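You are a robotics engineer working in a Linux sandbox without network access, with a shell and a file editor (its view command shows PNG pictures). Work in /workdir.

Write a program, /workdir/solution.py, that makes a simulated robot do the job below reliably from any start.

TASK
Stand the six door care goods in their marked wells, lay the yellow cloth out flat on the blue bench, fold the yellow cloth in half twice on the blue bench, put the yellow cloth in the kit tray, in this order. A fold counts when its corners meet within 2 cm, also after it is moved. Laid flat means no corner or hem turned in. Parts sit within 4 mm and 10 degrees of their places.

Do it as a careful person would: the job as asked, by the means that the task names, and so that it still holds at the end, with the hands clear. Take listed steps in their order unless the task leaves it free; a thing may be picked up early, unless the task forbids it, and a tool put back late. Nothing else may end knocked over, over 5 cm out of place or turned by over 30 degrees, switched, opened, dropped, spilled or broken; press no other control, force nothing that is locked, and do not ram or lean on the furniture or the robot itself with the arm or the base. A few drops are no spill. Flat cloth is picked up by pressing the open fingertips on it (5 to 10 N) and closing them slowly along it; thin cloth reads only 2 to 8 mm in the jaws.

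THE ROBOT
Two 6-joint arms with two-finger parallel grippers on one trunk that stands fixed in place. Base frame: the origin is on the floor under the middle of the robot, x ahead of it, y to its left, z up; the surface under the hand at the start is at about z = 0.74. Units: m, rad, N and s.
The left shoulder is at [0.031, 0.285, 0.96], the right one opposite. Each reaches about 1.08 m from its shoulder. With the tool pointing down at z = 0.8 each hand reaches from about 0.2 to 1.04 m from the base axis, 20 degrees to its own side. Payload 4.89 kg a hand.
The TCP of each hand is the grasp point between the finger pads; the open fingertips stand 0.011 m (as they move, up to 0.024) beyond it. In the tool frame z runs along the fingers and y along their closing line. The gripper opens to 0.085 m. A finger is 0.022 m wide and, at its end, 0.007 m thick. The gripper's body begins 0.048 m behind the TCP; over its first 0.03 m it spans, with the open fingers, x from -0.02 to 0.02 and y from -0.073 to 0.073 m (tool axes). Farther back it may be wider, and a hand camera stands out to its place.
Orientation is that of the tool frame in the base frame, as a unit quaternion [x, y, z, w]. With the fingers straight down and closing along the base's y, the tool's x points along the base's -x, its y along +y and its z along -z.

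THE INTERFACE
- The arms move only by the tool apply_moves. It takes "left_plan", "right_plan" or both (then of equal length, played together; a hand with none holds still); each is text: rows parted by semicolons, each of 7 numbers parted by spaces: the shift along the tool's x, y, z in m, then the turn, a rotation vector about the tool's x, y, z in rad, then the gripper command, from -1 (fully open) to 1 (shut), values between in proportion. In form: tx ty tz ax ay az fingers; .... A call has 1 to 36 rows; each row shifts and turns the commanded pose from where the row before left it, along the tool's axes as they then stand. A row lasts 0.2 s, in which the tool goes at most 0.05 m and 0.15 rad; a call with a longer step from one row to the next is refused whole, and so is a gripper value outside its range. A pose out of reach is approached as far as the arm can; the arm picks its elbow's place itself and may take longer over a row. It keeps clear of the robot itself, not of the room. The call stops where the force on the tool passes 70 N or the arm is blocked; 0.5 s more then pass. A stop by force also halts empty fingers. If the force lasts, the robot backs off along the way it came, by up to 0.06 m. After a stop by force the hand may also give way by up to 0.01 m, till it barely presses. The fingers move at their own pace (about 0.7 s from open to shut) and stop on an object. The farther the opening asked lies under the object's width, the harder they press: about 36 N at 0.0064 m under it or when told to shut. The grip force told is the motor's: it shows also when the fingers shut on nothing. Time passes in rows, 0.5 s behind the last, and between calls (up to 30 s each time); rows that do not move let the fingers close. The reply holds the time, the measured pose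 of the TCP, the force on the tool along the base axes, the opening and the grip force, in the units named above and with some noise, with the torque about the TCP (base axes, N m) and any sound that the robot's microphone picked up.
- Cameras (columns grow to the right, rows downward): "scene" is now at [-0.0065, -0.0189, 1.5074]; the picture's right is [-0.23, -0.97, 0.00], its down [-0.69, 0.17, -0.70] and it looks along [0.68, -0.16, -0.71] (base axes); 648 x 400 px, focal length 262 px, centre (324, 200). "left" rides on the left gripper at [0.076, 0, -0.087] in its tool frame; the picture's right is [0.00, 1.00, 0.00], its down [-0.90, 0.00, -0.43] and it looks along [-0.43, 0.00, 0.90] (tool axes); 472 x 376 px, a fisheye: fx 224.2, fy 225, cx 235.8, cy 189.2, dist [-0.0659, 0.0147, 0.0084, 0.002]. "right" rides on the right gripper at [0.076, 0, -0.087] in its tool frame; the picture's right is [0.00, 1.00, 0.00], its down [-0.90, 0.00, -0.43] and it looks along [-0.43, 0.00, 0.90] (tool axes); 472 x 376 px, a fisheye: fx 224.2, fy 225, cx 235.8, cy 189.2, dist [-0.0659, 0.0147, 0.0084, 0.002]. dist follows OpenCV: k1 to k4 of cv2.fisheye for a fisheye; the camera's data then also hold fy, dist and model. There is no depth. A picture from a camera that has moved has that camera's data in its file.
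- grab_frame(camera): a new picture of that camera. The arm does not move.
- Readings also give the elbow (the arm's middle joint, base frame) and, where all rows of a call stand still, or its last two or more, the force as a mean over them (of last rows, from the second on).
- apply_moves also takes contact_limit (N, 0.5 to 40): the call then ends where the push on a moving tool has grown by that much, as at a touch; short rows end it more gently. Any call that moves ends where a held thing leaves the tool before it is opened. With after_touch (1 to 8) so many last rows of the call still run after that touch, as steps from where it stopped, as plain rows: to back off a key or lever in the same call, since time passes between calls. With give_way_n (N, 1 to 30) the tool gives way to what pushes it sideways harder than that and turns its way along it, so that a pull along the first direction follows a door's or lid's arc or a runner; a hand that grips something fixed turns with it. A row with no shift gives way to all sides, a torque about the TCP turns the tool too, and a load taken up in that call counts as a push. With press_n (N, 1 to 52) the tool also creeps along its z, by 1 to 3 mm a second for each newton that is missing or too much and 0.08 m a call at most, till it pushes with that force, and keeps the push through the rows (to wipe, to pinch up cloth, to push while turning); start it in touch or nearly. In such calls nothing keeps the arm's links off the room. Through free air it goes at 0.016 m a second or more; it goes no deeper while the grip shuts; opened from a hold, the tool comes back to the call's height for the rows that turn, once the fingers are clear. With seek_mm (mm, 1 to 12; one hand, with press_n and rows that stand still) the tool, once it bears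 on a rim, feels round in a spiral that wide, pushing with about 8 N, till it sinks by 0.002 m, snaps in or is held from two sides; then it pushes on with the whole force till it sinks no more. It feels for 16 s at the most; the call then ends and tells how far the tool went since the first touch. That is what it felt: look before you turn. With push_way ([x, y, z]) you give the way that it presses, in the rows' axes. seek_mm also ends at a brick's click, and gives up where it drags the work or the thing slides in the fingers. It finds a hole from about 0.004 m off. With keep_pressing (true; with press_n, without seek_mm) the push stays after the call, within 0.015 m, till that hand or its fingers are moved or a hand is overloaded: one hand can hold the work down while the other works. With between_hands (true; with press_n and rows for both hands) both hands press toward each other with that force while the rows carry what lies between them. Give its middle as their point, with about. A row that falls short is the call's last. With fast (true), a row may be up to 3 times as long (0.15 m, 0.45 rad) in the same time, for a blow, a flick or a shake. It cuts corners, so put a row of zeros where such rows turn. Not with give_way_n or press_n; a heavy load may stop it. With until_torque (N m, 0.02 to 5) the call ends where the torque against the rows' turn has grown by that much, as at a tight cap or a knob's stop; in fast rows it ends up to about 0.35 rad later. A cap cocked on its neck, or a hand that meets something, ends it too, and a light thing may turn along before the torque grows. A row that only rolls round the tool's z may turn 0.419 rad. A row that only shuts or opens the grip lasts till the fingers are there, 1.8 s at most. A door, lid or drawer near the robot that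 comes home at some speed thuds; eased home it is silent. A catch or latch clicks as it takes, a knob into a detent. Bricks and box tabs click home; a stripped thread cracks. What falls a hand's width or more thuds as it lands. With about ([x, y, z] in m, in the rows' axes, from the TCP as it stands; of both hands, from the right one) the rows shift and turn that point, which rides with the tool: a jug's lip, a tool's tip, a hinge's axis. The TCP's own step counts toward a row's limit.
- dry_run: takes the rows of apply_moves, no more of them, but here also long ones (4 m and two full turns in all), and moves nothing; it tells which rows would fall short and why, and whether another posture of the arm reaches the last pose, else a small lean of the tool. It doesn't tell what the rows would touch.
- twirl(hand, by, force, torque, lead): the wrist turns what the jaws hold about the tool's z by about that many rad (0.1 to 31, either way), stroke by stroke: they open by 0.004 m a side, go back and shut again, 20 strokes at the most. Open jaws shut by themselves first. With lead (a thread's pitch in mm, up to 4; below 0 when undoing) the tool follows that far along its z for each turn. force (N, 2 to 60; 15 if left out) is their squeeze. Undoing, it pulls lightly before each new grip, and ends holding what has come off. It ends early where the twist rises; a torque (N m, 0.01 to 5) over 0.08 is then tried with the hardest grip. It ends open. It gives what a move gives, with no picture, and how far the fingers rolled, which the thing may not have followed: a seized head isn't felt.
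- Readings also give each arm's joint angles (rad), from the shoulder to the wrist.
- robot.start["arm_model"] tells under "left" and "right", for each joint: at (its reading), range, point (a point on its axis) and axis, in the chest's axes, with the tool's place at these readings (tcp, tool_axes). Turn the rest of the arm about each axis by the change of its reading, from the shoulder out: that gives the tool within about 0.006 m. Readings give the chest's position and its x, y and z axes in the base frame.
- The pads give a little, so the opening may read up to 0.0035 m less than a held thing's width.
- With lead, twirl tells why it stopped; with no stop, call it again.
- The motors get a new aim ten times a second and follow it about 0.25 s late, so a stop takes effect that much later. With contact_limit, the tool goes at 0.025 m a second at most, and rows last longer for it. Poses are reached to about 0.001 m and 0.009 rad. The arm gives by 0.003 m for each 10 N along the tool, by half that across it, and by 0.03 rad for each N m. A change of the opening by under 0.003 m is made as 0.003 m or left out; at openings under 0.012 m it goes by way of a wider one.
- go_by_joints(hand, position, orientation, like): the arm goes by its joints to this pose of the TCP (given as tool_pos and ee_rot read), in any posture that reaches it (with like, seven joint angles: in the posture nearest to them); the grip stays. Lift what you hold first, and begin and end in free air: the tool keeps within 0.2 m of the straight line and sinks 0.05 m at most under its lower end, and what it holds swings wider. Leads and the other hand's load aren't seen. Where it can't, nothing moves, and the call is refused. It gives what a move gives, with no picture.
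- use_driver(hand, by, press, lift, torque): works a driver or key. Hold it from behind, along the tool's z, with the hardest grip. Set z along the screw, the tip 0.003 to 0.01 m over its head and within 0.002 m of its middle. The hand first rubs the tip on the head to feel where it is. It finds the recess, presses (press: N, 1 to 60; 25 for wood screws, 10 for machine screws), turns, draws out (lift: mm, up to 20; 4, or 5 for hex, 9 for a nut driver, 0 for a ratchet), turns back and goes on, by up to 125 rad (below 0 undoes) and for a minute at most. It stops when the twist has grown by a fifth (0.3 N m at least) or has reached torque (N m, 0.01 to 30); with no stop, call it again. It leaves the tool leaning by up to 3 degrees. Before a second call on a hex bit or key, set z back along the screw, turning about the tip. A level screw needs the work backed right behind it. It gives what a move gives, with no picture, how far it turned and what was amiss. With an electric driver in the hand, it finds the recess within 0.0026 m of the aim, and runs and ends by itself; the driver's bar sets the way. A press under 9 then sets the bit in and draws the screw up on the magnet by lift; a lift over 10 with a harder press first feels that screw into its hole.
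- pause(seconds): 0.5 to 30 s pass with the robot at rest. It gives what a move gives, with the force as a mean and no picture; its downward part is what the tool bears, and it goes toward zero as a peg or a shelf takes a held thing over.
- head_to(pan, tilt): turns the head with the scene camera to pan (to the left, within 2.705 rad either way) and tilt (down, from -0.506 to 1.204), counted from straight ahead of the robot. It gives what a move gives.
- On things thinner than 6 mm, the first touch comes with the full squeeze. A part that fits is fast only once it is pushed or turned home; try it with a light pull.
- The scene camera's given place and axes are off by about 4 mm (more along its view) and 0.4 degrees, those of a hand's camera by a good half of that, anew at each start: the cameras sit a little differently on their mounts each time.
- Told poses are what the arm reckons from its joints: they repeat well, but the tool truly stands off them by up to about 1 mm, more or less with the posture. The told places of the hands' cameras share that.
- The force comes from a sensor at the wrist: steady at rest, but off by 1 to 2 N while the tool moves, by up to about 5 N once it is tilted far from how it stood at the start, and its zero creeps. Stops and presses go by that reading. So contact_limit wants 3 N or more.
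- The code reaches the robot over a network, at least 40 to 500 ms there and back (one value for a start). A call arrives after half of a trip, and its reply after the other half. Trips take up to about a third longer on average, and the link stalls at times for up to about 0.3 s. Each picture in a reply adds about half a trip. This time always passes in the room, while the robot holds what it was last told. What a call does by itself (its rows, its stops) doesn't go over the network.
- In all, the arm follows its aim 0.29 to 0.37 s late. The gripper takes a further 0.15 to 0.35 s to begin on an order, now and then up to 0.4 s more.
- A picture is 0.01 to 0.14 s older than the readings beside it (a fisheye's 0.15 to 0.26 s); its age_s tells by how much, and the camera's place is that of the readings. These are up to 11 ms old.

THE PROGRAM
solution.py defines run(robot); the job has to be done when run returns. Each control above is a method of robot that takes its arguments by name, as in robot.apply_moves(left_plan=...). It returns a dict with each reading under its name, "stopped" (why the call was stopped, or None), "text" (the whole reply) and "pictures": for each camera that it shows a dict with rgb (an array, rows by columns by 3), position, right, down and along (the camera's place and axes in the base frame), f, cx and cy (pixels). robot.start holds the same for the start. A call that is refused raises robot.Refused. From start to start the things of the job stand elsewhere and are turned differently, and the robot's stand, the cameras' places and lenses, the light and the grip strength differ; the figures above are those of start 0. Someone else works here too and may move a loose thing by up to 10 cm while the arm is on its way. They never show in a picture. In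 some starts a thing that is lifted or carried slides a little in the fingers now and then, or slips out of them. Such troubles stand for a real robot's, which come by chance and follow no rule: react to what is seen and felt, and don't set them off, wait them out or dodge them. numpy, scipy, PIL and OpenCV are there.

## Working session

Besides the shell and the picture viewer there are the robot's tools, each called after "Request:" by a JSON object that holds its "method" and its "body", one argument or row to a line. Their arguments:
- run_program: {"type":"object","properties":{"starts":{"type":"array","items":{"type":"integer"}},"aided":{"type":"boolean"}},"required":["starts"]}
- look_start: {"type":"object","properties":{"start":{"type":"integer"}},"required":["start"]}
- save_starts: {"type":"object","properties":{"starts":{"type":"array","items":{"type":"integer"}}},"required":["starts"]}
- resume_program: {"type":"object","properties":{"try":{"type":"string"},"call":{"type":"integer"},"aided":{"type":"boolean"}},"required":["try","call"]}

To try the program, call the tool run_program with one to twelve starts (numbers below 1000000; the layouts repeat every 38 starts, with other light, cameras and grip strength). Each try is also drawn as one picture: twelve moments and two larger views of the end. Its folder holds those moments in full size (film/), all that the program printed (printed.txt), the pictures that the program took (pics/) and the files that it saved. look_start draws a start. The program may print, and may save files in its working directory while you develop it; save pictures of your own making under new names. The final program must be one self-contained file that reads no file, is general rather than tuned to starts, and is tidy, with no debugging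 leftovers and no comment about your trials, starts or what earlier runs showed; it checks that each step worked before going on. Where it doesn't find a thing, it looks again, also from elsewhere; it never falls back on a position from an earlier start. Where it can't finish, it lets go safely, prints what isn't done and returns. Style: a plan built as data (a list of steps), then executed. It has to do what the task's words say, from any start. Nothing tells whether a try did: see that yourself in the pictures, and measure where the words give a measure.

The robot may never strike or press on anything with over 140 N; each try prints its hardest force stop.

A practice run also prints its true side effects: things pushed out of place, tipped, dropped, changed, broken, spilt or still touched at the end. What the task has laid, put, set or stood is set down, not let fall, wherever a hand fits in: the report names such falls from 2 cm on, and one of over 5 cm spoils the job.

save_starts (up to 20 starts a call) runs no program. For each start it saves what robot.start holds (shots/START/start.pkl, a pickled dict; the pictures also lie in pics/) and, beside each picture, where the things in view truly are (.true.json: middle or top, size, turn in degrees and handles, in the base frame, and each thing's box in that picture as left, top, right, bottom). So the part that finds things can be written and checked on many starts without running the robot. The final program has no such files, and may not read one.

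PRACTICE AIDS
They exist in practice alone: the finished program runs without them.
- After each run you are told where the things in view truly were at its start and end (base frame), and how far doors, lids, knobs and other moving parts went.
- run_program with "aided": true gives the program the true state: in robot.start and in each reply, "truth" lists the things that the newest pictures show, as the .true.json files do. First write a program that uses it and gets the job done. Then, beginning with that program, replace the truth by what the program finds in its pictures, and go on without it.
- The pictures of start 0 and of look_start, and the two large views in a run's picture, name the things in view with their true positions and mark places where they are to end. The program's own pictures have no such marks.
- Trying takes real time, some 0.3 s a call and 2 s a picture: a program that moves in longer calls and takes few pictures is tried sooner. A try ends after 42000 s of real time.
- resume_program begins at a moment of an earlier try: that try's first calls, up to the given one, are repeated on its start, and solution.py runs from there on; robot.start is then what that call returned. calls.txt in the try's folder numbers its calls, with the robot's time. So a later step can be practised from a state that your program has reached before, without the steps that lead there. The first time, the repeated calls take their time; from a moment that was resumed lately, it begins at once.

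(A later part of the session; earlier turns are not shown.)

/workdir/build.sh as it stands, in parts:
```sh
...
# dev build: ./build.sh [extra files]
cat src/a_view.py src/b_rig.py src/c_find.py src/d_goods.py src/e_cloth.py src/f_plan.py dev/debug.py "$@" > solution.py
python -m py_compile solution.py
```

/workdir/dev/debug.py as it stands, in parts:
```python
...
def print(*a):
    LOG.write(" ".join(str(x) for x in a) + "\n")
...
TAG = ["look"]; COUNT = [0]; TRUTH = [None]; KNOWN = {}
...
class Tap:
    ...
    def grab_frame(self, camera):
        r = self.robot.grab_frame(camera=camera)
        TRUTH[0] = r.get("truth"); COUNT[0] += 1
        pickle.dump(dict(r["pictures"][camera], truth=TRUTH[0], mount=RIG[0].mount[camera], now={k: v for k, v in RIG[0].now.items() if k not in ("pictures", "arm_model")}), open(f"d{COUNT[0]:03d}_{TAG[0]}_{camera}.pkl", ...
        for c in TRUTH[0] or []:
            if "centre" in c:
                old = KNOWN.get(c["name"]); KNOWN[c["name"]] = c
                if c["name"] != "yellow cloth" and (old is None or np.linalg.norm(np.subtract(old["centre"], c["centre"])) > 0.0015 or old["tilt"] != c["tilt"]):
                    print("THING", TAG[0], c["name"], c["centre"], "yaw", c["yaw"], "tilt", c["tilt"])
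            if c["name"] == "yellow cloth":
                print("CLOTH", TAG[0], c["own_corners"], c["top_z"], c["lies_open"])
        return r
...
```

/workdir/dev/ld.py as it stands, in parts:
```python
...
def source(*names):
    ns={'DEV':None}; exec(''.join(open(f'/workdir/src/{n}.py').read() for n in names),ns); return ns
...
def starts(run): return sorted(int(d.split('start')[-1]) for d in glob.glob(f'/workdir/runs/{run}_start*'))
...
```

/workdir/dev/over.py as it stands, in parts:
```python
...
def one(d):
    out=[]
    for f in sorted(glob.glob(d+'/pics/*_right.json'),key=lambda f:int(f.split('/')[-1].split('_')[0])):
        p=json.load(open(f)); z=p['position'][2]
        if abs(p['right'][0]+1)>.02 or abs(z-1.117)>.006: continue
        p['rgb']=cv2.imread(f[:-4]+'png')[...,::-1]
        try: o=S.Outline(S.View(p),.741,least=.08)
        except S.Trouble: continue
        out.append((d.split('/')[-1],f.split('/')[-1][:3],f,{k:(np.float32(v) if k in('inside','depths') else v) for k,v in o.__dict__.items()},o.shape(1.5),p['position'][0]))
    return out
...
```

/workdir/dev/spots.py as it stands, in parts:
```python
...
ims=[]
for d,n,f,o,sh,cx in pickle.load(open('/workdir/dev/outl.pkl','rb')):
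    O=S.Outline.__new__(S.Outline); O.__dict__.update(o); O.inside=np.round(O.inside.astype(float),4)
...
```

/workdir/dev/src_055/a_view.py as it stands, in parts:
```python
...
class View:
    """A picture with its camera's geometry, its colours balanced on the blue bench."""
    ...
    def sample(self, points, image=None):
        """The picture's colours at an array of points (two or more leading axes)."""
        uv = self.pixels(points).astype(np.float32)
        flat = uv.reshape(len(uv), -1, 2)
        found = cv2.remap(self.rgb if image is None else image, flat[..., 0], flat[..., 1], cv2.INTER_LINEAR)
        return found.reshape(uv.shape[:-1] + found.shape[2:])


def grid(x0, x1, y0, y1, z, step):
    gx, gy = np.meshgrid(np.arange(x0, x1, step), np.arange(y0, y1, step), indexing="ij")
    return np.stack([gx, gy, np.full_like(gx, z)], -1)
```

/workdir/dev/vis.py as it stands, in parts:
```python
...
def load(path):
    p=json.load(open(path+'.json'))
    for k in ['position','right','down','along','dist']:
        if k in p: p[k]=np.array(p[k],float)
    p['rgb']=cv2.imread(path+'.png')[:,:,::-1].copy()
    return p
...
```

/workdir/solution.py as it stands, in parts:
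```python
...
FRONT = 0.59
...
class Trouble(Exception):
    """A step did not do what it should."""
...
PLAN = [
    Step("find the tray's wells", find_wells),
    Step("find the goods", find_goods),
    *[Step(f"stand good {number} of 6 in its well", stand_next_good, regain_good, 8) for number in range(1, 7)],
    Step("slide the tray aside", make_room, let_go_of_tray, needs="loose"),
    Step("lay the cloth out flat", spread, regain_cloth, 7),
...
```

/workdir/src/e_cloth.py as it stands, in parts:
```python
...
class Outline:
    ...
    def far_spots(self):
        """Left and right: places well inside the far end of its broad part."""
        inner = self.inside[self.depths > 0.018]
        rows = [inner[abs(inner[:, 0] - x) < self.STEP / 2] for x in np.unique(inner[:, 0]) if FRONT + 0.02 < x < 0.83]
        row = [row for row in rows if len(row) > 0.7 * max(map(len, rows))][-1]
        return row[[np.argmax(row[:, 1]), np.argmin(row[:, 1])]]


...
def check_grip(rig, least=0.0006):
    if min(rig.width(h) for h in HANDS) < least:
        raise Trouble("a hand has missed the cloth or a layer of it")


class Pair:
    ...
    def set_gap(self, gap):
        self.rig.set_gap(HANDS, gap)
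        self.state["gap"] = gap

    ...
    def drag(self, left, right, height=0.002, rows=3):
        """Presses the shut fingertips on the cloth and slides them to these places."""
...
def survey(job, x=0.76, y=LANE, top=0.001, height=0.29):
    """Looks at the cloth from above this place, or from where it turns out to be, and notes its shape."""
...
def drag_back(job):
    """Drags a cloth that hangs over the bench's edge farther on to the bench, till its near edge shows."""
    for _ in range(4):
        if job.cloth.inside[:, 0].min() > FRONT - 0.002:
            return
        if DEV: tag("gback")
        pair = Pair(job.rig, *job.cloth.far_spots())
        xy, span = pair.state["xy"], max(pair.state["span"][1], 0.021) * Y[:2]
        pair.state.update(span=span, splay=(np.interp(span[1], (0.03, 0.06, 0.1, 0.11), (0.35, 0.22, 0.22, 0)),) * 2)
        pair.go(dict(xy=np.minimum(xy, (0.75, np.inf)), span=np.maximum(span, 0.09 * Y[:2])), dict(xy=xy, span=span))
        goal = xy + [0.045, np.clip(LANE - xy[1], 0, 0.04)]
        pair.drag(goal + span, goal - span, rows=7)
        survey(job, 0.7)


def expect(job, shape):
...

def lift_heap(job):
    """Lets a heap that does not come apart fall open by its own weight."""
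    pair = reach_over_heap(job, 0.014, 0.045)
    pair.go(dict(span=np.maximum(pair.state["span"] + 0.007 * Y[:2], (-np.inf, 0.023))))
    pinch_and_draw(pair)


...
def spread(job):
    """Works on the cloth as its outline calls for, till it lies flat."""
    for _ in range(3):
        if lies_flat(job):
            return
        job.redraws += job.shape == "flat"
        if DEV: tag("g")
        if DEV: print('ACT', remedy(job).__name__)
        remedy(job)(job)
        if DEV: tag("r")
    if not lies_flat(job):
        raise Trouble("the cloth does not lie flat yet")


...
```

View /workdir/pics/m.png

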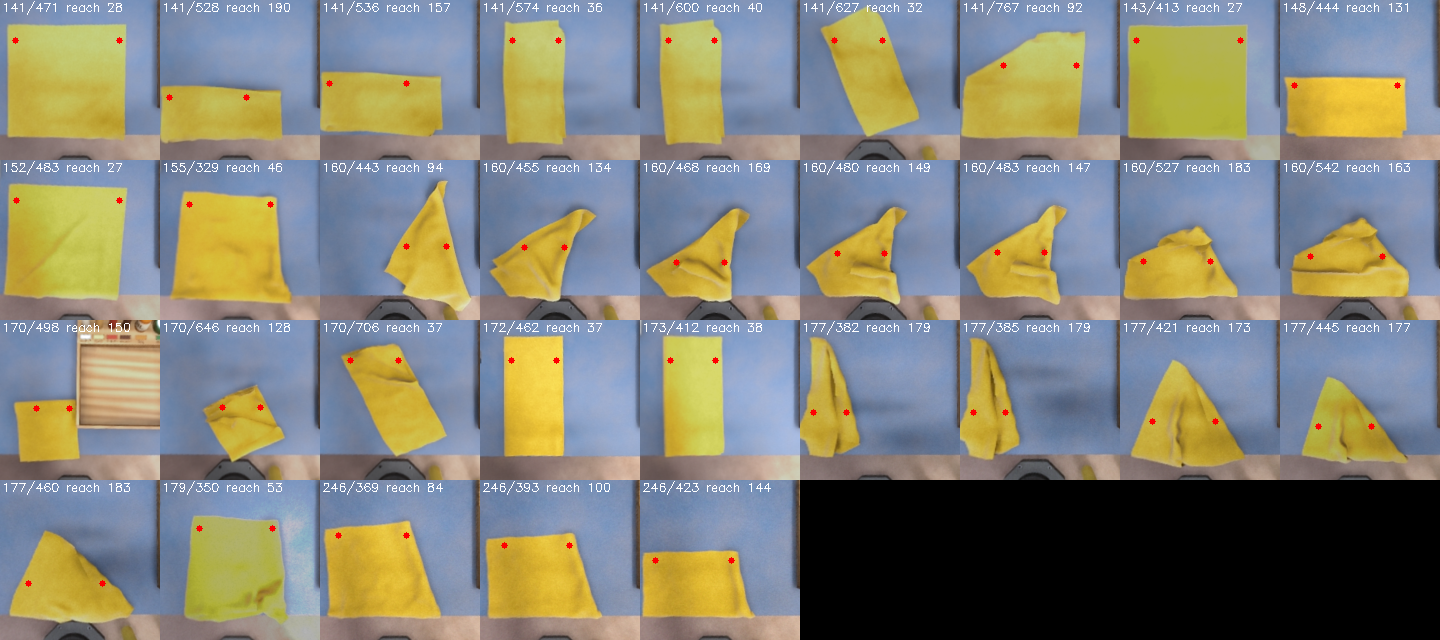

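```bash
cd /workdir && export OMP_NUM_THREADS=1 && python - <<'E'
def sub(p,a,b):
    s=open(p).read(); assert s.count(a)==1,(p,a); open(p,'w').write(s.replace(a,b))
p='src/e_cloth.py'
sub(p,'if FRONT + 0.02 < x < 0.83]','if FRONT + 0.02 < x < 0.846]')
sub(p,'''        row = [row for row in rows if len(row) > 0.7 * max(map(len, rows))][-1]
''','''        row = [row for row in rows if len(row) > 0.7 * max(map(len, rows))][-7:][0]
''')
sub(p,'''        pair.drag(goal + span, goal - span, rows=7)
        survey(job, 0.7)
''','''        pair.drag(goal + span, goal - span, rows=7)
        survey(job, 0.7)
    raise Trouble("the cloth still hangs over the bench's edge")
''')
E
cat > dev/exp34.py <<'E'


# forced mishaps: one in the spread, one later
def PEEK(t): pass
FAULT = {}
_take, _hang = take_near_edge, hang
def take_near_edge(job, overhang, layers=1, alike=False):
    if not FAULT:
        rng = np.random.default_rng(int(abs(job.rig.robot.start["right_tool_pos"][0] * 1e4 + job.tray.middle[0] * 1e6)))
        FAULT.update(first=rng.choice(["deep", "deep", "slipL1", "slipR1", "slipL2", "slipR2"]), later=rng.choice(["gf1", "gturn", "gf2", "gstow"]), n=0, hangs=0)
        print("FAULTS", FAULT)
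    FAULT["n"] += 1; stage = TAG[0]
    deep = FAULT["first"] == "deep" and FAULT["n"] == 1
    pair = _take(job, 0.05 if deep else overhang, layers, alike)
    if deep or stage == FAULT["later"]:
        if not deep: FAULT["later"] = None
        raise Trouble("FORCED miss")
    return pair
def hang(pair, y):
    _hang(pair, y); FAULT["hangs"] += 1
    if FAULT["first"][:4] == "slip" and int(FAULT["first"][5]) == FAULT["hangs"]:
        hand = "left" if FAULT["first"][4] == "L" else "right"
        pair.rig.set_gap([hand], 0.03); pair.rig.set_gap([hand], 0.0)
        raise Trouble("FORCED slip")
del PLAN[1:8]
E
python dev/spots.py >/dev/null; ./build.sh dev/exp34.py; cat dev/acts.sh; sed -n '/^def drag_back/,/^def expect/p' src/e_cloth.py
```

```text
#!/bin/sh
for d in $(ls -d /workdir/runs/$1_start* | sort -t t -k3 -n); do echo "${d##*start}: $(grep -E '^(ACT|TROUBLE|FLAT|a corner|Not|Trace)' $d/log.txt | sed 's/ACT //;s/pull_apart/P/;s/draw_out/D/;s/open_heap/PINCH/;s/draw_by_side/SIDE/;s/a corner of the cloth is not flat yet/corner/' | cut -c1-70 | tr '\n' '|')"; done
def drag_back(job):
    """Drags a cloth that hangs over the bench's edge farther on to the bench, till its near edge shows."""
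    for _ in range(4):
        if job.cloth.inside[:, 0].min() > FRONT - 0.002:
            return
        if DEV: tag("gback")
        pair = Pair(job.rig, *job.cloth.far_spots())
        xy, span = pair.state["xy"], max(pair.state["span"][1], 0.021) * Y[:2]
        pair.state.update(span=span, splay=(np.interp(span[1], (0.03, 0.06, 0.1, 0.11), (0.35, 0.22, 0.22, 0)),) * 2)
        pair.go(dict(xy=np.minimum(xy, (0.75, np.inf)), span=np.maximum(span, 0.09 * Y[:2])), dict(xy=xy, span=span))
        goal = xy + [0.045, np.clip(LANE - xy[1], 0, 0.04)]
        pair.drag(goal + span, goal - span, rows=7)
        survey(job, 0.7)
    raise Trouble("the cloth still hangs over the bench's edge")


def expect(job, shape):
```

Request:
{"method": "run_program", "body": {
  "starts": [764,765,770,773,778,783,787,789,791,794,796,825],
  "aided": true
}}

```text
start 764: the program ran to its end; ended at 290 s after 159 calls; force stops 0; side effects: none; picture: runs/056_start764/film.png
truly, at the start (base frame, m): white wax stick middle [0.82, 0.347, 0.767], turned -83.0 degrees; beige wax stick middle [0.751, 0.383, 0.767], turned -8.0 degrees; red wax stick middle [0.736, 0.305, 0.767], turned -149.0 degrees; brown wax stick middle [0.804, 0.265, 0.767], turned -114.0 degrees; door oil bottle middle [0.752, 0.456, 0.78], turned 20.0 degrees; green wax tin middle [0.677, 0.27, 0.757], turned 14.0 degrees; yellow cloth middle [0.811, -0.033, 0.755], its own corners [[0.724, 0.029, 0.741], [0.707, -0.053, 0.749], [0.887, -0.078, 0.741], [0.89, 0.059, 0.741]], 36% lying open; blue bench top [0.84, -0.08, 0.74], turned -90.0 degrees; kit tray top [0.762, -0.33, 0.746], turned -90.0 degrees; kit tray middle [0.795, -0.33, 0.755], turned -90.0 degrees; care kit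 leaflet middle [0.954, 0.301, 0.873], turned -91.0 degrees
truly, at the end (base frame, m): white wax stick middle [0.82, 0.347, 0.767], turned -83.0 degrees; beige wax stick middle [0.751, 0.383, 0.767], turned -8.0 degrees; red wax stick middle [0.736, 0.305, 0.767], turned -149.0 degrees; brown wax stick middle [0.804, 0.265, 0.767], turned -114.0 degrees; door oil bottle middle [0.752, 0.456, 0.78], turned 20.0 degrees; green wax tin middle [0.677, 0.27, 0.757], turned 14.0 degrees; yellow cloth middle [0.768, 0.033, 0.745], its own corners [[0.682, 0.065, 0.742], [0.598, -0.071, 0.757], [0.774, 0.154, 0.741], [0.959, 0.049, 0.741]], 46% lying open; blue bench top [0.84, -0.08, 0.74], turned -90.0 degrees; kit tray top [0.761, -0.43, 0.746], turned -90.0 degrees; care kit leaflet middle [0.954, 0.301, 0.873], turned -91.0 degrees

start 765: the program ran to its end; ended at 933 s after 485 calls; force stops 1, the hardest at 82 N; side effects: none; picture: runs/056_start765/film.png
truly, at the start (base frame, m): white wax stick middle [0.793, 0.209, 0.767], turned -104.0 degrees; beige wax stick middle [0.789, 0.348, 0.767], turned -106.0 degrees; red wax stick middle [0.678, 0.265, 0.767], turned 48.0 degrees; brown wax stick middle [0.823, 0.45, 0.767], turned -98.0 degrees; door oil bottle middle [0.838, 0.254, 0.78], turned 2.0 degrees; green wax tin middle [0.717, 0.356, 0.757], turned -126.0 degrees; yellow cloth middle [0.799, -0.073, 0.757], its own corners [[0.697, -0.037, 0.741], [0.706, -0.121, 0.749], [0.876, -0.061, 0.741], [0.825, 0.031, 0.741]], 30% lying open; blue bench top [0.84, -0.08, 0.74], turned -90.0 degrees; kit tray top [0.762, -0.33, 0.746], turned -90.0 degrees; kit tray middle [0.795, -0.33, 0.755], turned -90.0 degrees
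truly, at the end (base frame, m): white wax stick middle [0.793, 0.209, 0.767], turned -104.0 degrees; beige wax stick middle [0.789, 0.348, 0.767], turned -106.0 degrees; red wax stick middle [0.678, 0.265, 0.767], turned 48.0 degrees; brown wax stick middle [0.823, 0.45, 0.767], turned -98.0 degrees; door oil bottle middle [0.838, 0.254, 0.78], turned 2.0 degrees; green wax tin middle [0.717, 0.356, 0.757], turned -126.0 degrees; yellow cloth middle [0.757, -0.332, 0.749], its own corners [[0.686, -0.402, 0.748], [0.693, -0.405, 0.747], [0.686, -0.401, 0.753], [0.688, -0.402, 0.752]], 26% lying open; blue bench top [0.84, -0.08, 0.74], turned -90.0 degrees; kit tray top [0.763, -0.329, 0.746], turned -90.0 degrees; kit tray middle [0.796, -0.329, 0.755], turned -90.0 degrees; care kit leaflet middle [0.986, 0.307, 0.873], turned -88.0 degrees

start 770: the program ran to its end; ended at 496 s after 287 calls; force stops 0; side effects: none; picture: runs/056_start770/film.png
truly, at the start (base frame, m): white wax stick middle [0.806, 0.315, 0.767], turned 145.0 degrees; beige wax stick middle [0.769, 0.24, 0.767], turned -91.0 degrees; red wax stick middle [0.794, 0.16, 0.767], turned -28.0 degrees; brown wax stick middle [0.762, 0.352, 0.767], turned 165.0 degrees; door oil bottle middle [0.703, 0.177, 0.78], turned -31.0 degrees; green wax tin middle [0.731, 0.41, 0.757], turned 13.0 degrees; yellow cloth middle [0.808, -0.048, 0.755], its own corners [[0.723, 0.003, 0.741], [0.705, -0.078, 0.751], [0.885, -0.07, 0.741], [0.923, 0.024, 0.741]], 31% lying open; blue bench top [0.84, -0.08, 0.74], turned -90.0 degrees; kit tray top [0.762, -0.33, 0.746], turned -90.0 degrees; kit tray middle [0.795, -0.33, 0.755], turned -90.0 degrees
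truly, at the end (base frame, m): white wax stick middle [0.806, 0.315, 0.767], turned 145.0 degrees; beige wax stick middle [0.769, 0.24, 0.767], turned -91.0 degrees; red wax stick middle [0.794, 0.16, 0.767], turned -28.0 degrees; brown wax stick middle [0.762, 0.352, 0.767], turned 165.0 degrees; door oil bottle middle [0.703, 0.177, 0.78], turned -31.0 degrees; green wax tin middle [0.731, 0.41, 0.757], turned 13.0 degrees; yellow cloth middle [0.757, -0.33, 0.749], its own corners [[0.69, -0.404, 0.747], [0.689, -0.398, 0.748], [0.688, -0.403, 0.747], [0.692, -0.402, 0.749]], 26% lying open; blue bench top [0.84, -0.08, 0.74], turned -90.0 degrees; kit tray top [0.764, -0.331, 0.746], turned -90.0 degrees; kit tray middle [0.797, -0.331, 0.755], turned -90.0 degrees; care kit leaflet middle [0.987, 0.3, 0.873], turned -90.0 degrees

start 773: the program ran to its end; ended at 703 s after 389 calls; force stops 0; side effects: none; picture: runs/056_start773/film.png
truly, at the start (base frame, m): white wax stick middle [0.761, 0.402, 0.767], turned 139.0 degrees; beige wax stick middle [0.81, 0.428, 0.767], turned 87.0 degrees; red wax stick middle [0.682, 0.432, 0.767], turned 37.0 degrees; brown wax stick middle [0.777, 0.187, 0.767], turned -73.0 degrees; door oil bottle middle [0.68, 0.171, 0.78], turned -125.0 degrees; green wax tin middle [0.81, 0.283, 0.757], turned -81.0 degrees; yellow cloth middle [0.832, -0.074, 0.758], its own corners [[0.752, -0.033, 0.741], [0.743, -0.12, 0.75], [0.918, -0.076, 0.741], [0.824, -0.001, 0.741]], 26% lying open; blue bench top [0.84, -0.08, 0.74], turned -90.0 degrees; kit tray top [0.762, -0.33, 0.746], turned -90.0 degrees; kit tray middle [0.795, -0.33, 0.755], turned -90.0 degrees; care kit leaflet middle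 [0.988, 0.305, 0.873], turned -89.0 degrees
truly, at the end (base frame, m): white wax stick middle [0.761, 0.402, 0.767], turned 139.0 degrees; beige wax stick middle [0.81, 0.428, 0.767], turned 87.0 degrees; red wax stick middle [0.682, 0.432, 0.767], turned 37.0 degrees; brown wax stick middle [0.777, 0.187, 0.767], turned -73.0 degrees; door oil bottle middle [0.647, 0.139, 0.755], turned -8.0 degrees; green wax tin middle [0.81, 0.283, 0.757], turned -81.0 degrees; yellow cloth middle [0.754, -0.332, 0.749], its own corners [[0.679, -0.402, 0.752], [0.688, -0.402, 0.747], [0.683, -0.4, 0.747], [0.681, -0.401, 0.748]], 26% lying open; blue bench top [0.84, -0.08, 0.74], turned -90.0 degrees; kit tray top [0.762, -0.33, 0.746], turned -90.0 degrees; kit tray middle [0.795, -0.33, 0.755], turned -90.0 degrees; care kit leaflet middle [0.988, 0.305, 0.873], turned -89.0 degrees

start 778: the program ran to its end; ended at 603 s after 332 calls; force stops 0; side effects: none; picture: runs/056_start778/film.png
truly, at the start (base frame, m): white wax stick middle [0.704, 0.334, 0.767], turned -31.0 degrees; beige wax stick middle [0.745, 0.456, 0.767], turned 87.0 degrees; red wax stick middle [0.684, 0.542, 0.767], turned 178.0 degrees; brown wax stick middle [0.825, 0.472, 0.767], turned -79.0 degrees; door oil bottle middle [0.724, 0.177, 0.78], turned 125.0 degrees; green wax tin middle [0.668, 0.418, 0.757], turned 25.0 degrees; yellow cloth middle [0.794, 0.05, 0.758], its own corners [[0.728, 0.094, 0.741], [0.699, 0.028, 0.746], [0.874, 0.035, 0.744], [0.797, 0.111, 0.758]], 29% lying open; blue bench top [0.84, 0.02, 0.74], turned -90.0 degrees; kit tray top [0.762, -0.23, 0.746], turned -90.0 degrees; care kit leaflet middle [0.989, 0.392, 0.873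], turned -89.0 degrees; kit tray middle [0.795, -0.23, 0.755], turned -90.0 degrees
truly, at the end (base frame, m): white wax stick middle [0.704, 0.334, 0.767], turned -31.0 degrees; beige wax stick middle [0.745, 0.456, 0.767], turned 87.0 degrees; red wax stick middle [0.684, 0.542, 0.767], turned 178.0 degrees; brown wax stick middle [0.825, 0.472, 0.767], turned -79.0 degrees; door oil bottle middle [0.724, 0.177, 0.78], turned 125.0 degrees; green wax tin middle [0.668, 0.418, 0.757], turned 25.0 degrees; yellow cloth middle [0.753, -0.235, 0.749], its own corners [[0.682, -0.302, 0.747], [0.682, -0.304, 0.748], [0.681, -0.307, 0.749], [0.683, -0.305, 0.747]], 27% lying open; blue bench top [0.84, 0.02, 0.74], turned -90.0 degrees; kit tray top [0.762, -0.23, 0.746], turned -90.0 degrees; kit tray middle [0.795, -0.23, 0.755], turned -90.0 degrees

start 783: the program ran to its end; ended at 638 s after 302 calls; force stops 0; side effects: none; picture: runs/056_start783/film.png
truly, at the start (base frame, m): white wax stick middle [0.839, 0.301, 0.767], turned -57.0 degrees; beige wax stick middle [0.692, 0.3, 0.767], turned 96.0 degrees; red wax stick middle [0.688, 0.52, 0.767], turned -93.0 degrees; brown wax stick middle [0.76, 0.567, 0.767], turned -137.0 degrees; door oil bottle middle [0.833, 0.231, 0.78], turned -74.0 degrees; green wax tin middle [0.687, 0.401, 0.757], turned 127.0 degrees; yellow cloth middle [0.798, 0.031, 0.756], its own corners [[0.751, 0.09, 0.741], [0.694, 0.043, 0.753], [0.879, -0.04, 0.741], [0.837, 0.101, 0.748]], 30% lying open; blue bench top [0.84, 0.02, 0.74], turned -90.0 degrees; kit tray top [0.762, -0.23, 0.746], turned -90.0 degrees; kit tray middle [0.795, -0.23, 0.755], turned -90.0 degrees
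truly, at the end (base frame, m): white wax stick middle [0.839, 0.301, 0.767], turned -57.0 degrees; beige wax stick middle [0.692, 0.3, 0.767], turned 96.0 degrees; red wax stick middle [0.688, 0.52, 0.767], turned -93.0 degrees; brown wax stick middle [0.76, 0.567, 0.767], turned -137.0 degrees; door oil bottle middle [0.833, 0.231, 0.78], turned -74.0 degrees; green wax tin middle [0.687, 0.401, 0.757], turned 127.0 degrees; yellow cloth middle [0.756, -0.231, 0.749], its own corners [[0.683, -0.303, 0.748], [0.686, -0.299, 0.748], [0.687, -0.303, 0.747], [0.685, -0.3, 0.75]], 27% lying open; blue bench top [0.84, 0.02, 0.74], turned -90.0 degrees; kit tray top [0.76, -0.231, 0.746], turned -90.0 degrees; kit tray middle [0.793, -0.231, 0.755], turned -90.0 degrees; care kit leaflet middle [0.972, 0.386, 0.873], turned -90.0 degrees

start 787: the program ran to its end; ended at 766 s after 354 calls; force stops 0; side effects: none; picture: runs/056_start787/film.png
truly, at the start (base frame, m): white wax stick middle [0.811, 0.25, 0.767], turned -149.0 degrees; beige wax stick middle [0.669, 0.294, 0.767], turned -56.0 degrees; red wax stick middle [0.661, 0.146, 0.767], turned -128.0 degrees; brown wax stick middle [0.736, 0.448, 0.767], turned -40.0 degrees; door oil bottle middle [0.822, 0.178, 0.78], turned 3.0 degrees; green wax tin middle [0.727, 0.149, 0.757], turned -30.0 degrees; yellow cloth middle [0.847, -0.071, 0.757], its own corners [[0.784, 0.017, 0.741], [0.748, -0.043, 0.748], [0.925, -0.131, 0.742], [0.91, -0.011, 0.741]], 30% lying open; blue bench top [0.84, -0.08, 0.74], turned -90.0 degrees; kit tray top [0.762, -0.33, 0.746], turned -90.0 degrees; kit tray middle [0.795, -0.33, 0.755], turned -90.0 degrees; care kit leaflet middle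 [0.985, 0.299, 0.873], turned -91.0 degrees
truly, at the end (base frame, m): white wax stick middle [0.811, 0.25, 0.767], turned -149.0 degrees; beige wax stick middle [0.669, 0.294, 0.767], turned -56.0 degrees; red wax stick middle [0.661, 0.146, 0.767], turned -128.0 degrees; brown wax stick middle [0.736, 0.448, 0.767], turned -40.0 degrees; door oil bottle middle [0.822, 0.178, 0.78], turned 3.0 degrees; green wax tin middle [0.727, 0.149, 0.757], turned -30.0 degrees; yellow cloth middle [0.753, -0.334, 0.749], its own corners [[0.678, -0.404, 0.747], [0.681, -0.399, 0.747], [0.682, -0.404, 0.747], [0.682, -0.403, 0.749]], 27% lying open; blue bench top [0.84, -0.08, 0.74], turned -90.0 degrees; kit tray top [0.761, -0.33, 0.746], turned -90.0 degrees; kit tray middle [0.794, -0.33, 0.755], turned -90.0 degrees; care kit leaflet middle [0.985, 0.299, 0.873], turned -91.0 degrees

start 789: the program ran to its end; ended at 532 s after 321 calls; force stops 0; side effects: none; picture: runs/056_start789/film.png
truly, at the start (base frame, m): white wax stick middle [0.841, 0.135, 0.767], turned 16.0 degrees; beige wax stick middle [0.706, 0.337, 0.767], turned 126.0 degrees; red wax stick middle [0.631, 0.176, 0.767], turned 38.0 degrees; brown wax stick middle [0.823, 0.179, 0.767], turned 74.0 degrees; door oil bottle middle [0.757, 0.336, 0.78], turned 58.0 degrees; green wax tin middle [0.739, 0.447, 0.757], turned 16.0 degrees; yellow cloth middle [0.908, -0.025, 0.756], its own corners [[0.823, 0.031, 0.741], [0.81, -0.055, 0.758], [1.006, -0.06, 0.741], [0.957, 0.071, 0.741]], 29% lying open; blue bench top [0.84, -0.08, 0.74], turned -90.0 degrees; kit tray top [0.762, -0.33, 0.746], turned -90.0 degrees; kit tray middle [0.795, -0.33, 0.755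], turned -90.0 degrees
truly, at the end (base frame, m): white wax stick middle [0.841, 0.135, 0.767], turned 16.0 degrees; beige wax stick middle [0.706, 0.337, 0.767], turned 126.0 degrees; red wax stick middle [0.631, 0.176, 0.767], turned 38.0 degrees; brown wax stick middle [0.823, 0.179, 0.767], turned 74.0 degrees; door oil bottle middle [0.757, 0.336, 0.78], turned 58.0 degrees; green wax tin middle [0.739, 0.447, 0.757], turned 16.0 degrees; yellow cloth middle [0.754, -0.332, 0.749], its own corners [[0.684, -0.404, 0.748], [0.684, -0.402, 0.747], [0.681, -0.401, 0.747], [0.685, -0.403, 0.748]], 26% lying open; blue bench top [0.84, -0.08, 0.74], turned -90.0 degrees; kit tray top [0.762, -0.33, 0.746], turned -90.0 degrees; kit tray middle [0.795, -0.33, 0.755], turned -90.0 degrees; care kit leaflet middle [0.983, 0.298, 0.873], turned -93.0 degrees

start 791: the program ran to its end; ended at 567 s after 351 calls; force stops 0; side effects: none; picture: runs/056_start791/film.png
truly, at the start (base frame, m): white wax stick middle [0.758, 0.448, 0.767], turned 41.0 degrees; beige wax stick middle [0.775, 0.409, 0.767], turned -103.0 degrees; red wax stick middle [0.719, 0.203, 0.767], turned -3.0 degrees; brown wax stick middle [0.855, 0.273, 0.767], turned -145.0 degrees; door oil bottle middle [0.721, 0.34, 0.78], turned 164.0 degrees; green wax tin middle [0.755, 0.135, 0.757], turned 110.0 degrees; yellow cloth middle [0.811, -0.044, 0.757], its own corners [[0.753, 0.03, 0.741], [0.703, -0.042, 0.749], [0.891, -0.089, 0.741], [0.907, 0.018, 0.741]], 30% lying open; blue bench top [0.84, -0.08, 0.74], turned -90.0 degrees; kit tray top [0.762, -0.33, 0.746], turned -90.0 degrees; kit tray middle [0.795, -0.33, 0.755], turned -90.0 degrees
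truly, at the end (base frame, m): white wax stick middle [0.758, 0.448, 0.767], turned 41.0 degrees; beige wax stick middle [0.775, 0.409, 0.767], turned -103.0 degrees; red wax stick middle [0.719, 0.203, 0.767], turned -3.0 degrees; brown wax stick middle [0.855, 0.273, 0.767], turned -145.0 degrees; door oil bottle middle [0.721, 0.34, 0.78], turned 164.0 degrees; green wax tin middle [0.755, 0.135, 0.757], turned 110.0 degrees; yellow cloth middle [0.751, -0.33, 0.749], its own corners [[0.678, -0.401, 0.748], [0.682, -0.399, 0.748], [0.681, -0.402, 0.747], [0.683, -0.4, 0.75]], 26% lying open; blue bench top [0.84, -0.08, 0.74], turned -90.0 degrees; kit tray top [0.761, -0.33, 0.746], turned -90.0 degrees; kit tray middle [0.794, -0.33, 0.755], turned -90.0 degrees; care kit leaflet middle [0.987, 0.3, 0.873], turned -90.0 degrees

start 794: the program ran to its end; ended at 605 s after 340 calls; force stops 0; side effects: none; picture: runs/056_start794/film.png
truly, at the start (base frame, m): white wax stick middle [0.85, 0.197, 0.767], turned -69.0 degrees; beige wax stick middle [0.775, 0.277, 0.767], turned -51.0 degrees; red wax stick middle [0.781, 0.346, 0.767], turned 54.0 degrees; brown wax stick middle [0.834, 0.407, 0.767], turned -148.0 degrees; door oil bottle middle [0.793, 0.48, 0.78], turned -118.0 degrees; green wax tin middle [0.7, 0.231, 0.757], turned 163.0 degrees; yellow cloth middle [0.838, -0.032, 0.758], its own corners [[0.741, 0.013, 0.746], [0.749, -0.064, 0.756], [0.927, -0.053, 0.741], [0.854, 0.054, 0.741]], 27% lying open; blue bench top [0.84, -0.08, 0.74], turned -90.0 degrees; kit tray top [0.762, -0.33, 0.746], turned -90.0 degrees; kit tray middle [0.795, -0.33, 0.755], turned -90.0 degrees
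truly, at the end (base frame, m): white wax stick middle [0.85, 0.197, 0.767], turned -69.0 degrees; beige wax stick middle [0.775, 0.277, 0.767], turned -51.0 degrees; red wax stick middle [0.781, 0.346, 0.767], turned 54.0 degrees; brown wax stick middle [0.834, 0.407, 0.767], turned -148.0 degrees; door oil bottle middle [0.793, 0.48, 0.78], turned -118.0 degrees; green wax tin middle [0.7, 0.231, 0.757], turned 163.0 degrees; yellow cloth middle [0.752, -0.332, 0.749], its own corners [[0.681, -0.403, 0.751], [0.684, -0.403, 0.751], [0.682, -0.402, 0.747], [0.68, -0.399, 0.748]], 27% lying open; blue bench top [0.84, -0.08, 0.74], turned -90.0 degrees; kit tray top [0.761, -0.33, 0.746], turned -90.0 degrees; kit tray middle [0.794, -0.33, 0.755], turned -90.0 degrees; care kit leaflet middle [0.987, 0.3, 0.873], turned -90.0 degrees

start 796: the program ran to its end; ended at 322 s after 171 calls; force stops 0; side effects: none; picture: runs/056_start796/film.png
truly, at the start (base frame, m): white wax stick middle [0.725, 0.39, 0.767], turned 84.0 degrees; beige wax stick middle [0.661, 0.415, 0.767], turned -130.0 degrees; red wax stick middle [0.844, 0.344, 0.767], turned -139.0 degrees; brown wax stick middle [0.7, 0.229, 0.767], turned -139.0 degrees; door oil bottle middle [0.786, 0.442, 0.78], turned 154.0 degrees; green wax tin middle [0.768, 0.329, 0.757], turned -34.0 degrees; yellow cloth middle [0.875, -0.027, 0.755], its own corners [[0.805, 0.032, 0.741], [0.779, -0.057, 0.75], [0.972, -0.076, 0.741], [0.909, 0.049, 0.742]], 29% lying open; blue bench top [0.84, -0.08, 0.74], turned -90.0 degrees; kit tray top [0.762, -0.33, 0.746], turned -90.0 degrees
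truly, at the end (base frame, m): white wax stick middle [0.725, 0.39, 0.767], turned 84.0 degrees; beige wax stick middle [0.661, 0.415, 0.767], turned -130.0 degrees; red wax stick middle [0.844, 0.344, 0.767], turned -139.0 degrees; brown wax stick middle [0.7, 0.229, 0.767], turned -139.0 degrees; door oil bottle middle [0.786, 0.442, 0.78], turned 154.0 degrees; green wax tin middle [0.768, 0.329, 0.757], turned -34.0 degrees; yellow cloth middle [0.81, -0.1, 0.743], its own corners [[0.631, -0.196, 0.745], [0.724, -0.107, 0.742], [1.015, -0.123, 0.747], [0.779, -0.078, 0.743]], 44% lying open; blue bench top [0.84, -0.08, 0.74], turned -90.0 degrees; kit tray top [0.763, -0.43, 0.746], turned -90.0 degrees; care kit leaflet middle [0.987, 0.3, 0.873], turned -90.0 degrees

start 825: the program ran to its end; ended at 895 s after 461 calls; force stops 2, the hardest at 85 N; side effects: none; picture: runs/056_start825/film.png
truly, at the start (base frame, m): white wax stick middle [0.811, 0.25, 0.767], turned -149.0 degrees; beige wax stick middle [0.669, 0.294, 0.767], turned -56.0 degrees; red wax stick middle [0.661, 0.146, 0.767], turned -128.0 degrees; brown wax stick middle [0.736, 0.448, 0.767], turned -40.0 degrees; door oil bottle middle [0.822, 0.178, 0.78], turned 3.0 degrees; green wax tin middle [0.727, 0.149, 0.757], turned -30.0 degrees; yellow cloth middle [0.847, -0.071, 0.757], its own corners [[0.784, 0.017, 0.741], [0.748, -0.043, 0.748], [0.925, -0.131, 0.742], [0.91, -0.011, 0.741]], 30% lying open; blue bench top [0.84, -0.08, 0.74], turned -90.0 degrees; kit tray top [0.762, -0.33, 0.746], turned -90.0 degrees; kit tray middle [0.795, -0.33, 0.755], turned -90.0 degrees; care kit leaflet middle [0.985, 0.299, 0.873], turned -91.0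 degrees
truly, at the end (base frame, m): white wax stick middle [0.811, 0.25, 0.767], turned -149.0 degrees; beige wax stick middle [0.669, 0.294, 0.767], turned -56.0 degrees; red wax stick middle [0.661, 0.146, 0.767], turned -128.0 degrees; brown wax stick middle [0.736, 0.448, 0.767], turned -40.0 degrees; door oil bottle middle [0.822, 0.178, 0.78], turned 3.0 degrees; green wax tin middle [0.727, 0.149, 0.757], turned -30.0 degrees; yellow cloth middle [0.756, -0.101, 0.744], its own corners [[0.632, 0.012, 0.741], [0.588, -0.12, 0.74], [0.784, -0.08, 0.751], [0.859, -0.025, 0.743]], 55% lying open; blue bench top [0.84, -0.08, 0.74], turned -90.0 degrees; kit tray top [0.763, -0.431, 0.746], turned -90.0 degrees; care kit leaflet middle [0.985, 0.299, 0.873], turned -91.0 degrees
```

```bash
cd /workdir; for d in runs/056_start*; do echo "${d##*start}: $(grep -E '^(FAULTS|ACT|== gback|lay the|fold the|turn the|put the|slide the|a corner|Not|Trace)' $d/log.txt | sed "s/FAULTS {'first': np.str_('\([a-zA-Z0-9]*\)'), 'later': np.str_('\([a-z0-9]*\)').*/[\1 \2]/;s/ACT //;s/pull_apart/P/;s/draw_out/D/;s/lift_heap/L/;s/draw_by_side/S/;s/== gback/b/;s/a corner of the cloth is not flat yet/corner/;s/lay the cloth out flat: //;s/the cloth does not lie flat yet/./;s/a hand has missed the cloth or a layer of it/MISS/;s/.*: FORCED/F/;s/stopped in row \([0-9]*\) (\(.\)[a-z]* hand): the held thing.*/LOST\1\2/;s/stopped in row \([0-9]*\) (\(.\)[a-z]* hand): the force.*/FORCE\1\2/;s/Not done:.*/NOTDONE/" | cut -c1-60 | tr '\n' '|')"; done
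```

```text
764: P|D|[slipR2 gf1]|D|FORCED slip|b|b|S|a hand fell short of its aim|S|a hand fell short of its aim|S|a hand fell short of its aim|S|a hand fell short of its aim|S|a hand fell short of its aim|S|a hand fell short of its aim|NOTDONE|
765: P|D|[slipR1 gturn]|FORCED slip|b|b|P|P|FORCE12r|b|P|b|L|b|D|MISS|b|D|corner|D|corner|D|F miss|b|
770: P|D|[deep gf1]|MISS|b|b|D|F miss|b|
773: P|D|[slipR2 gstow]|D|FORCED slip|b|b|b|P|D|b|S|.|D|F miss|b|
778: P|D|[slipL1 gstow]|FORCED slip|b|D|S|D|F miss|b|
783: P|D|[deep gturn]|FORCED miss|b|b|b|D|F miss|b|
787: P|D|[deep gstow]|FORCED miss|b|b|D|corner|D|fold the cloth in half: the hem sits askew in the jaws|F miss|b|
789: P|D|[deep gf2]|MISS|b|b|D|corner|D|F miss|b|
791: P|D|[deep gstow]|MISS|b|b|b|D|D|fold the cloth in half: the hem sits askew in the jaws|F miss|b|
794: P|D|[slipL1 gstow]|MISS|b|D|FORCED slip|b|b|S|MISS|D|F miss|b|
796: P|D|[slipL2 gstow]|D|FORCED slip|b|b|b|S|a hand fell short of its aim|S|a hand fell short of its aim|S|a hand fell short of its aim|S|a hand fell short of its aim|S|a hand fell short of its aim|S|a hand fell short of its aim|NOTDONE|
825: P|D|[slipL2 gf1]|D|FORCED slip|b|b|b|P|P|FORCE12r|b|P|L|b|P|b|.|P|D|P|.|P|L|b|P|.|D|P|P|FORCE8l|P|L|L|.|NOTDONE|
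```

```bash
cd /workdir && export OMP_NUM_THREADS=1 && cat > dev/seq2.py <<'E'
# seq2.py RUN starts... : strips of the wide surveys of a dev run, up to the first flat one, with true corners -> pics/m.png
import sys,glob,pickle,numpy as np,cv2
sys.path.insert(0,'/workdir/dev'); from ld import source
S=type('S',(),source('a_view','b_rig','c_find','d_goods','e_cloth'))
run=sys.argv[1]; rows=[]; N=13; W=140; st=.5/W
for s in sys.argv[2:]:
    ims=[]; last=None
    for f in sorted(glob.glob(f'/workdir/runs/{run}_start{s}/d*_right.pkl'))[2:]:
        p=pickle.load(open(f,'rb'))
        if abs(p['right'][0]+1)>.02 or abs(p['position'][2]-1.117)>.006: continue
        T=[t for t in p['truth'] if t['name']=='yellow cloth']
        if not T: continue
        K=np.array(T[0]['own_corners'])
        if last is not None and abs(K-last).max()<.004: continue
        last=K
        im=np.clip(S.View(p,p['mount']).sample(S.grid(.55,1.05,-.34,.16,.742,st)),0,255).astype(np.uint8)[::-1,::-1,::-1][:W,:W].copy()
        for k,q in enumerate(K): cv2.circle(im,(int((.16-q[1])/st),int((1.05-q[0])/st)),2,[(0,0,255),(0,160,0),(255,0,0),(0,0,0)][k],-1)
        cv2.putText(im,s+' '+f.split('/')[-1][1:-10],(2,10),0,.36,(255,255,255),1); ims.append(im)
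        if T[0]['lies_open']>.97: break
    ims=ims[2:]
    while len(ims)%N: ims.append(0*ims[0])
    rows+=[np.hstack(ims[i:i+N]) for i in range(0,len(ims),N)]
cv2.imwrite('/workdir/pics/m.png',np.vstack(rows))
E
python dev/seq2.py 056 764 796 765 773 778 794 825
```

```text
(no output)
```

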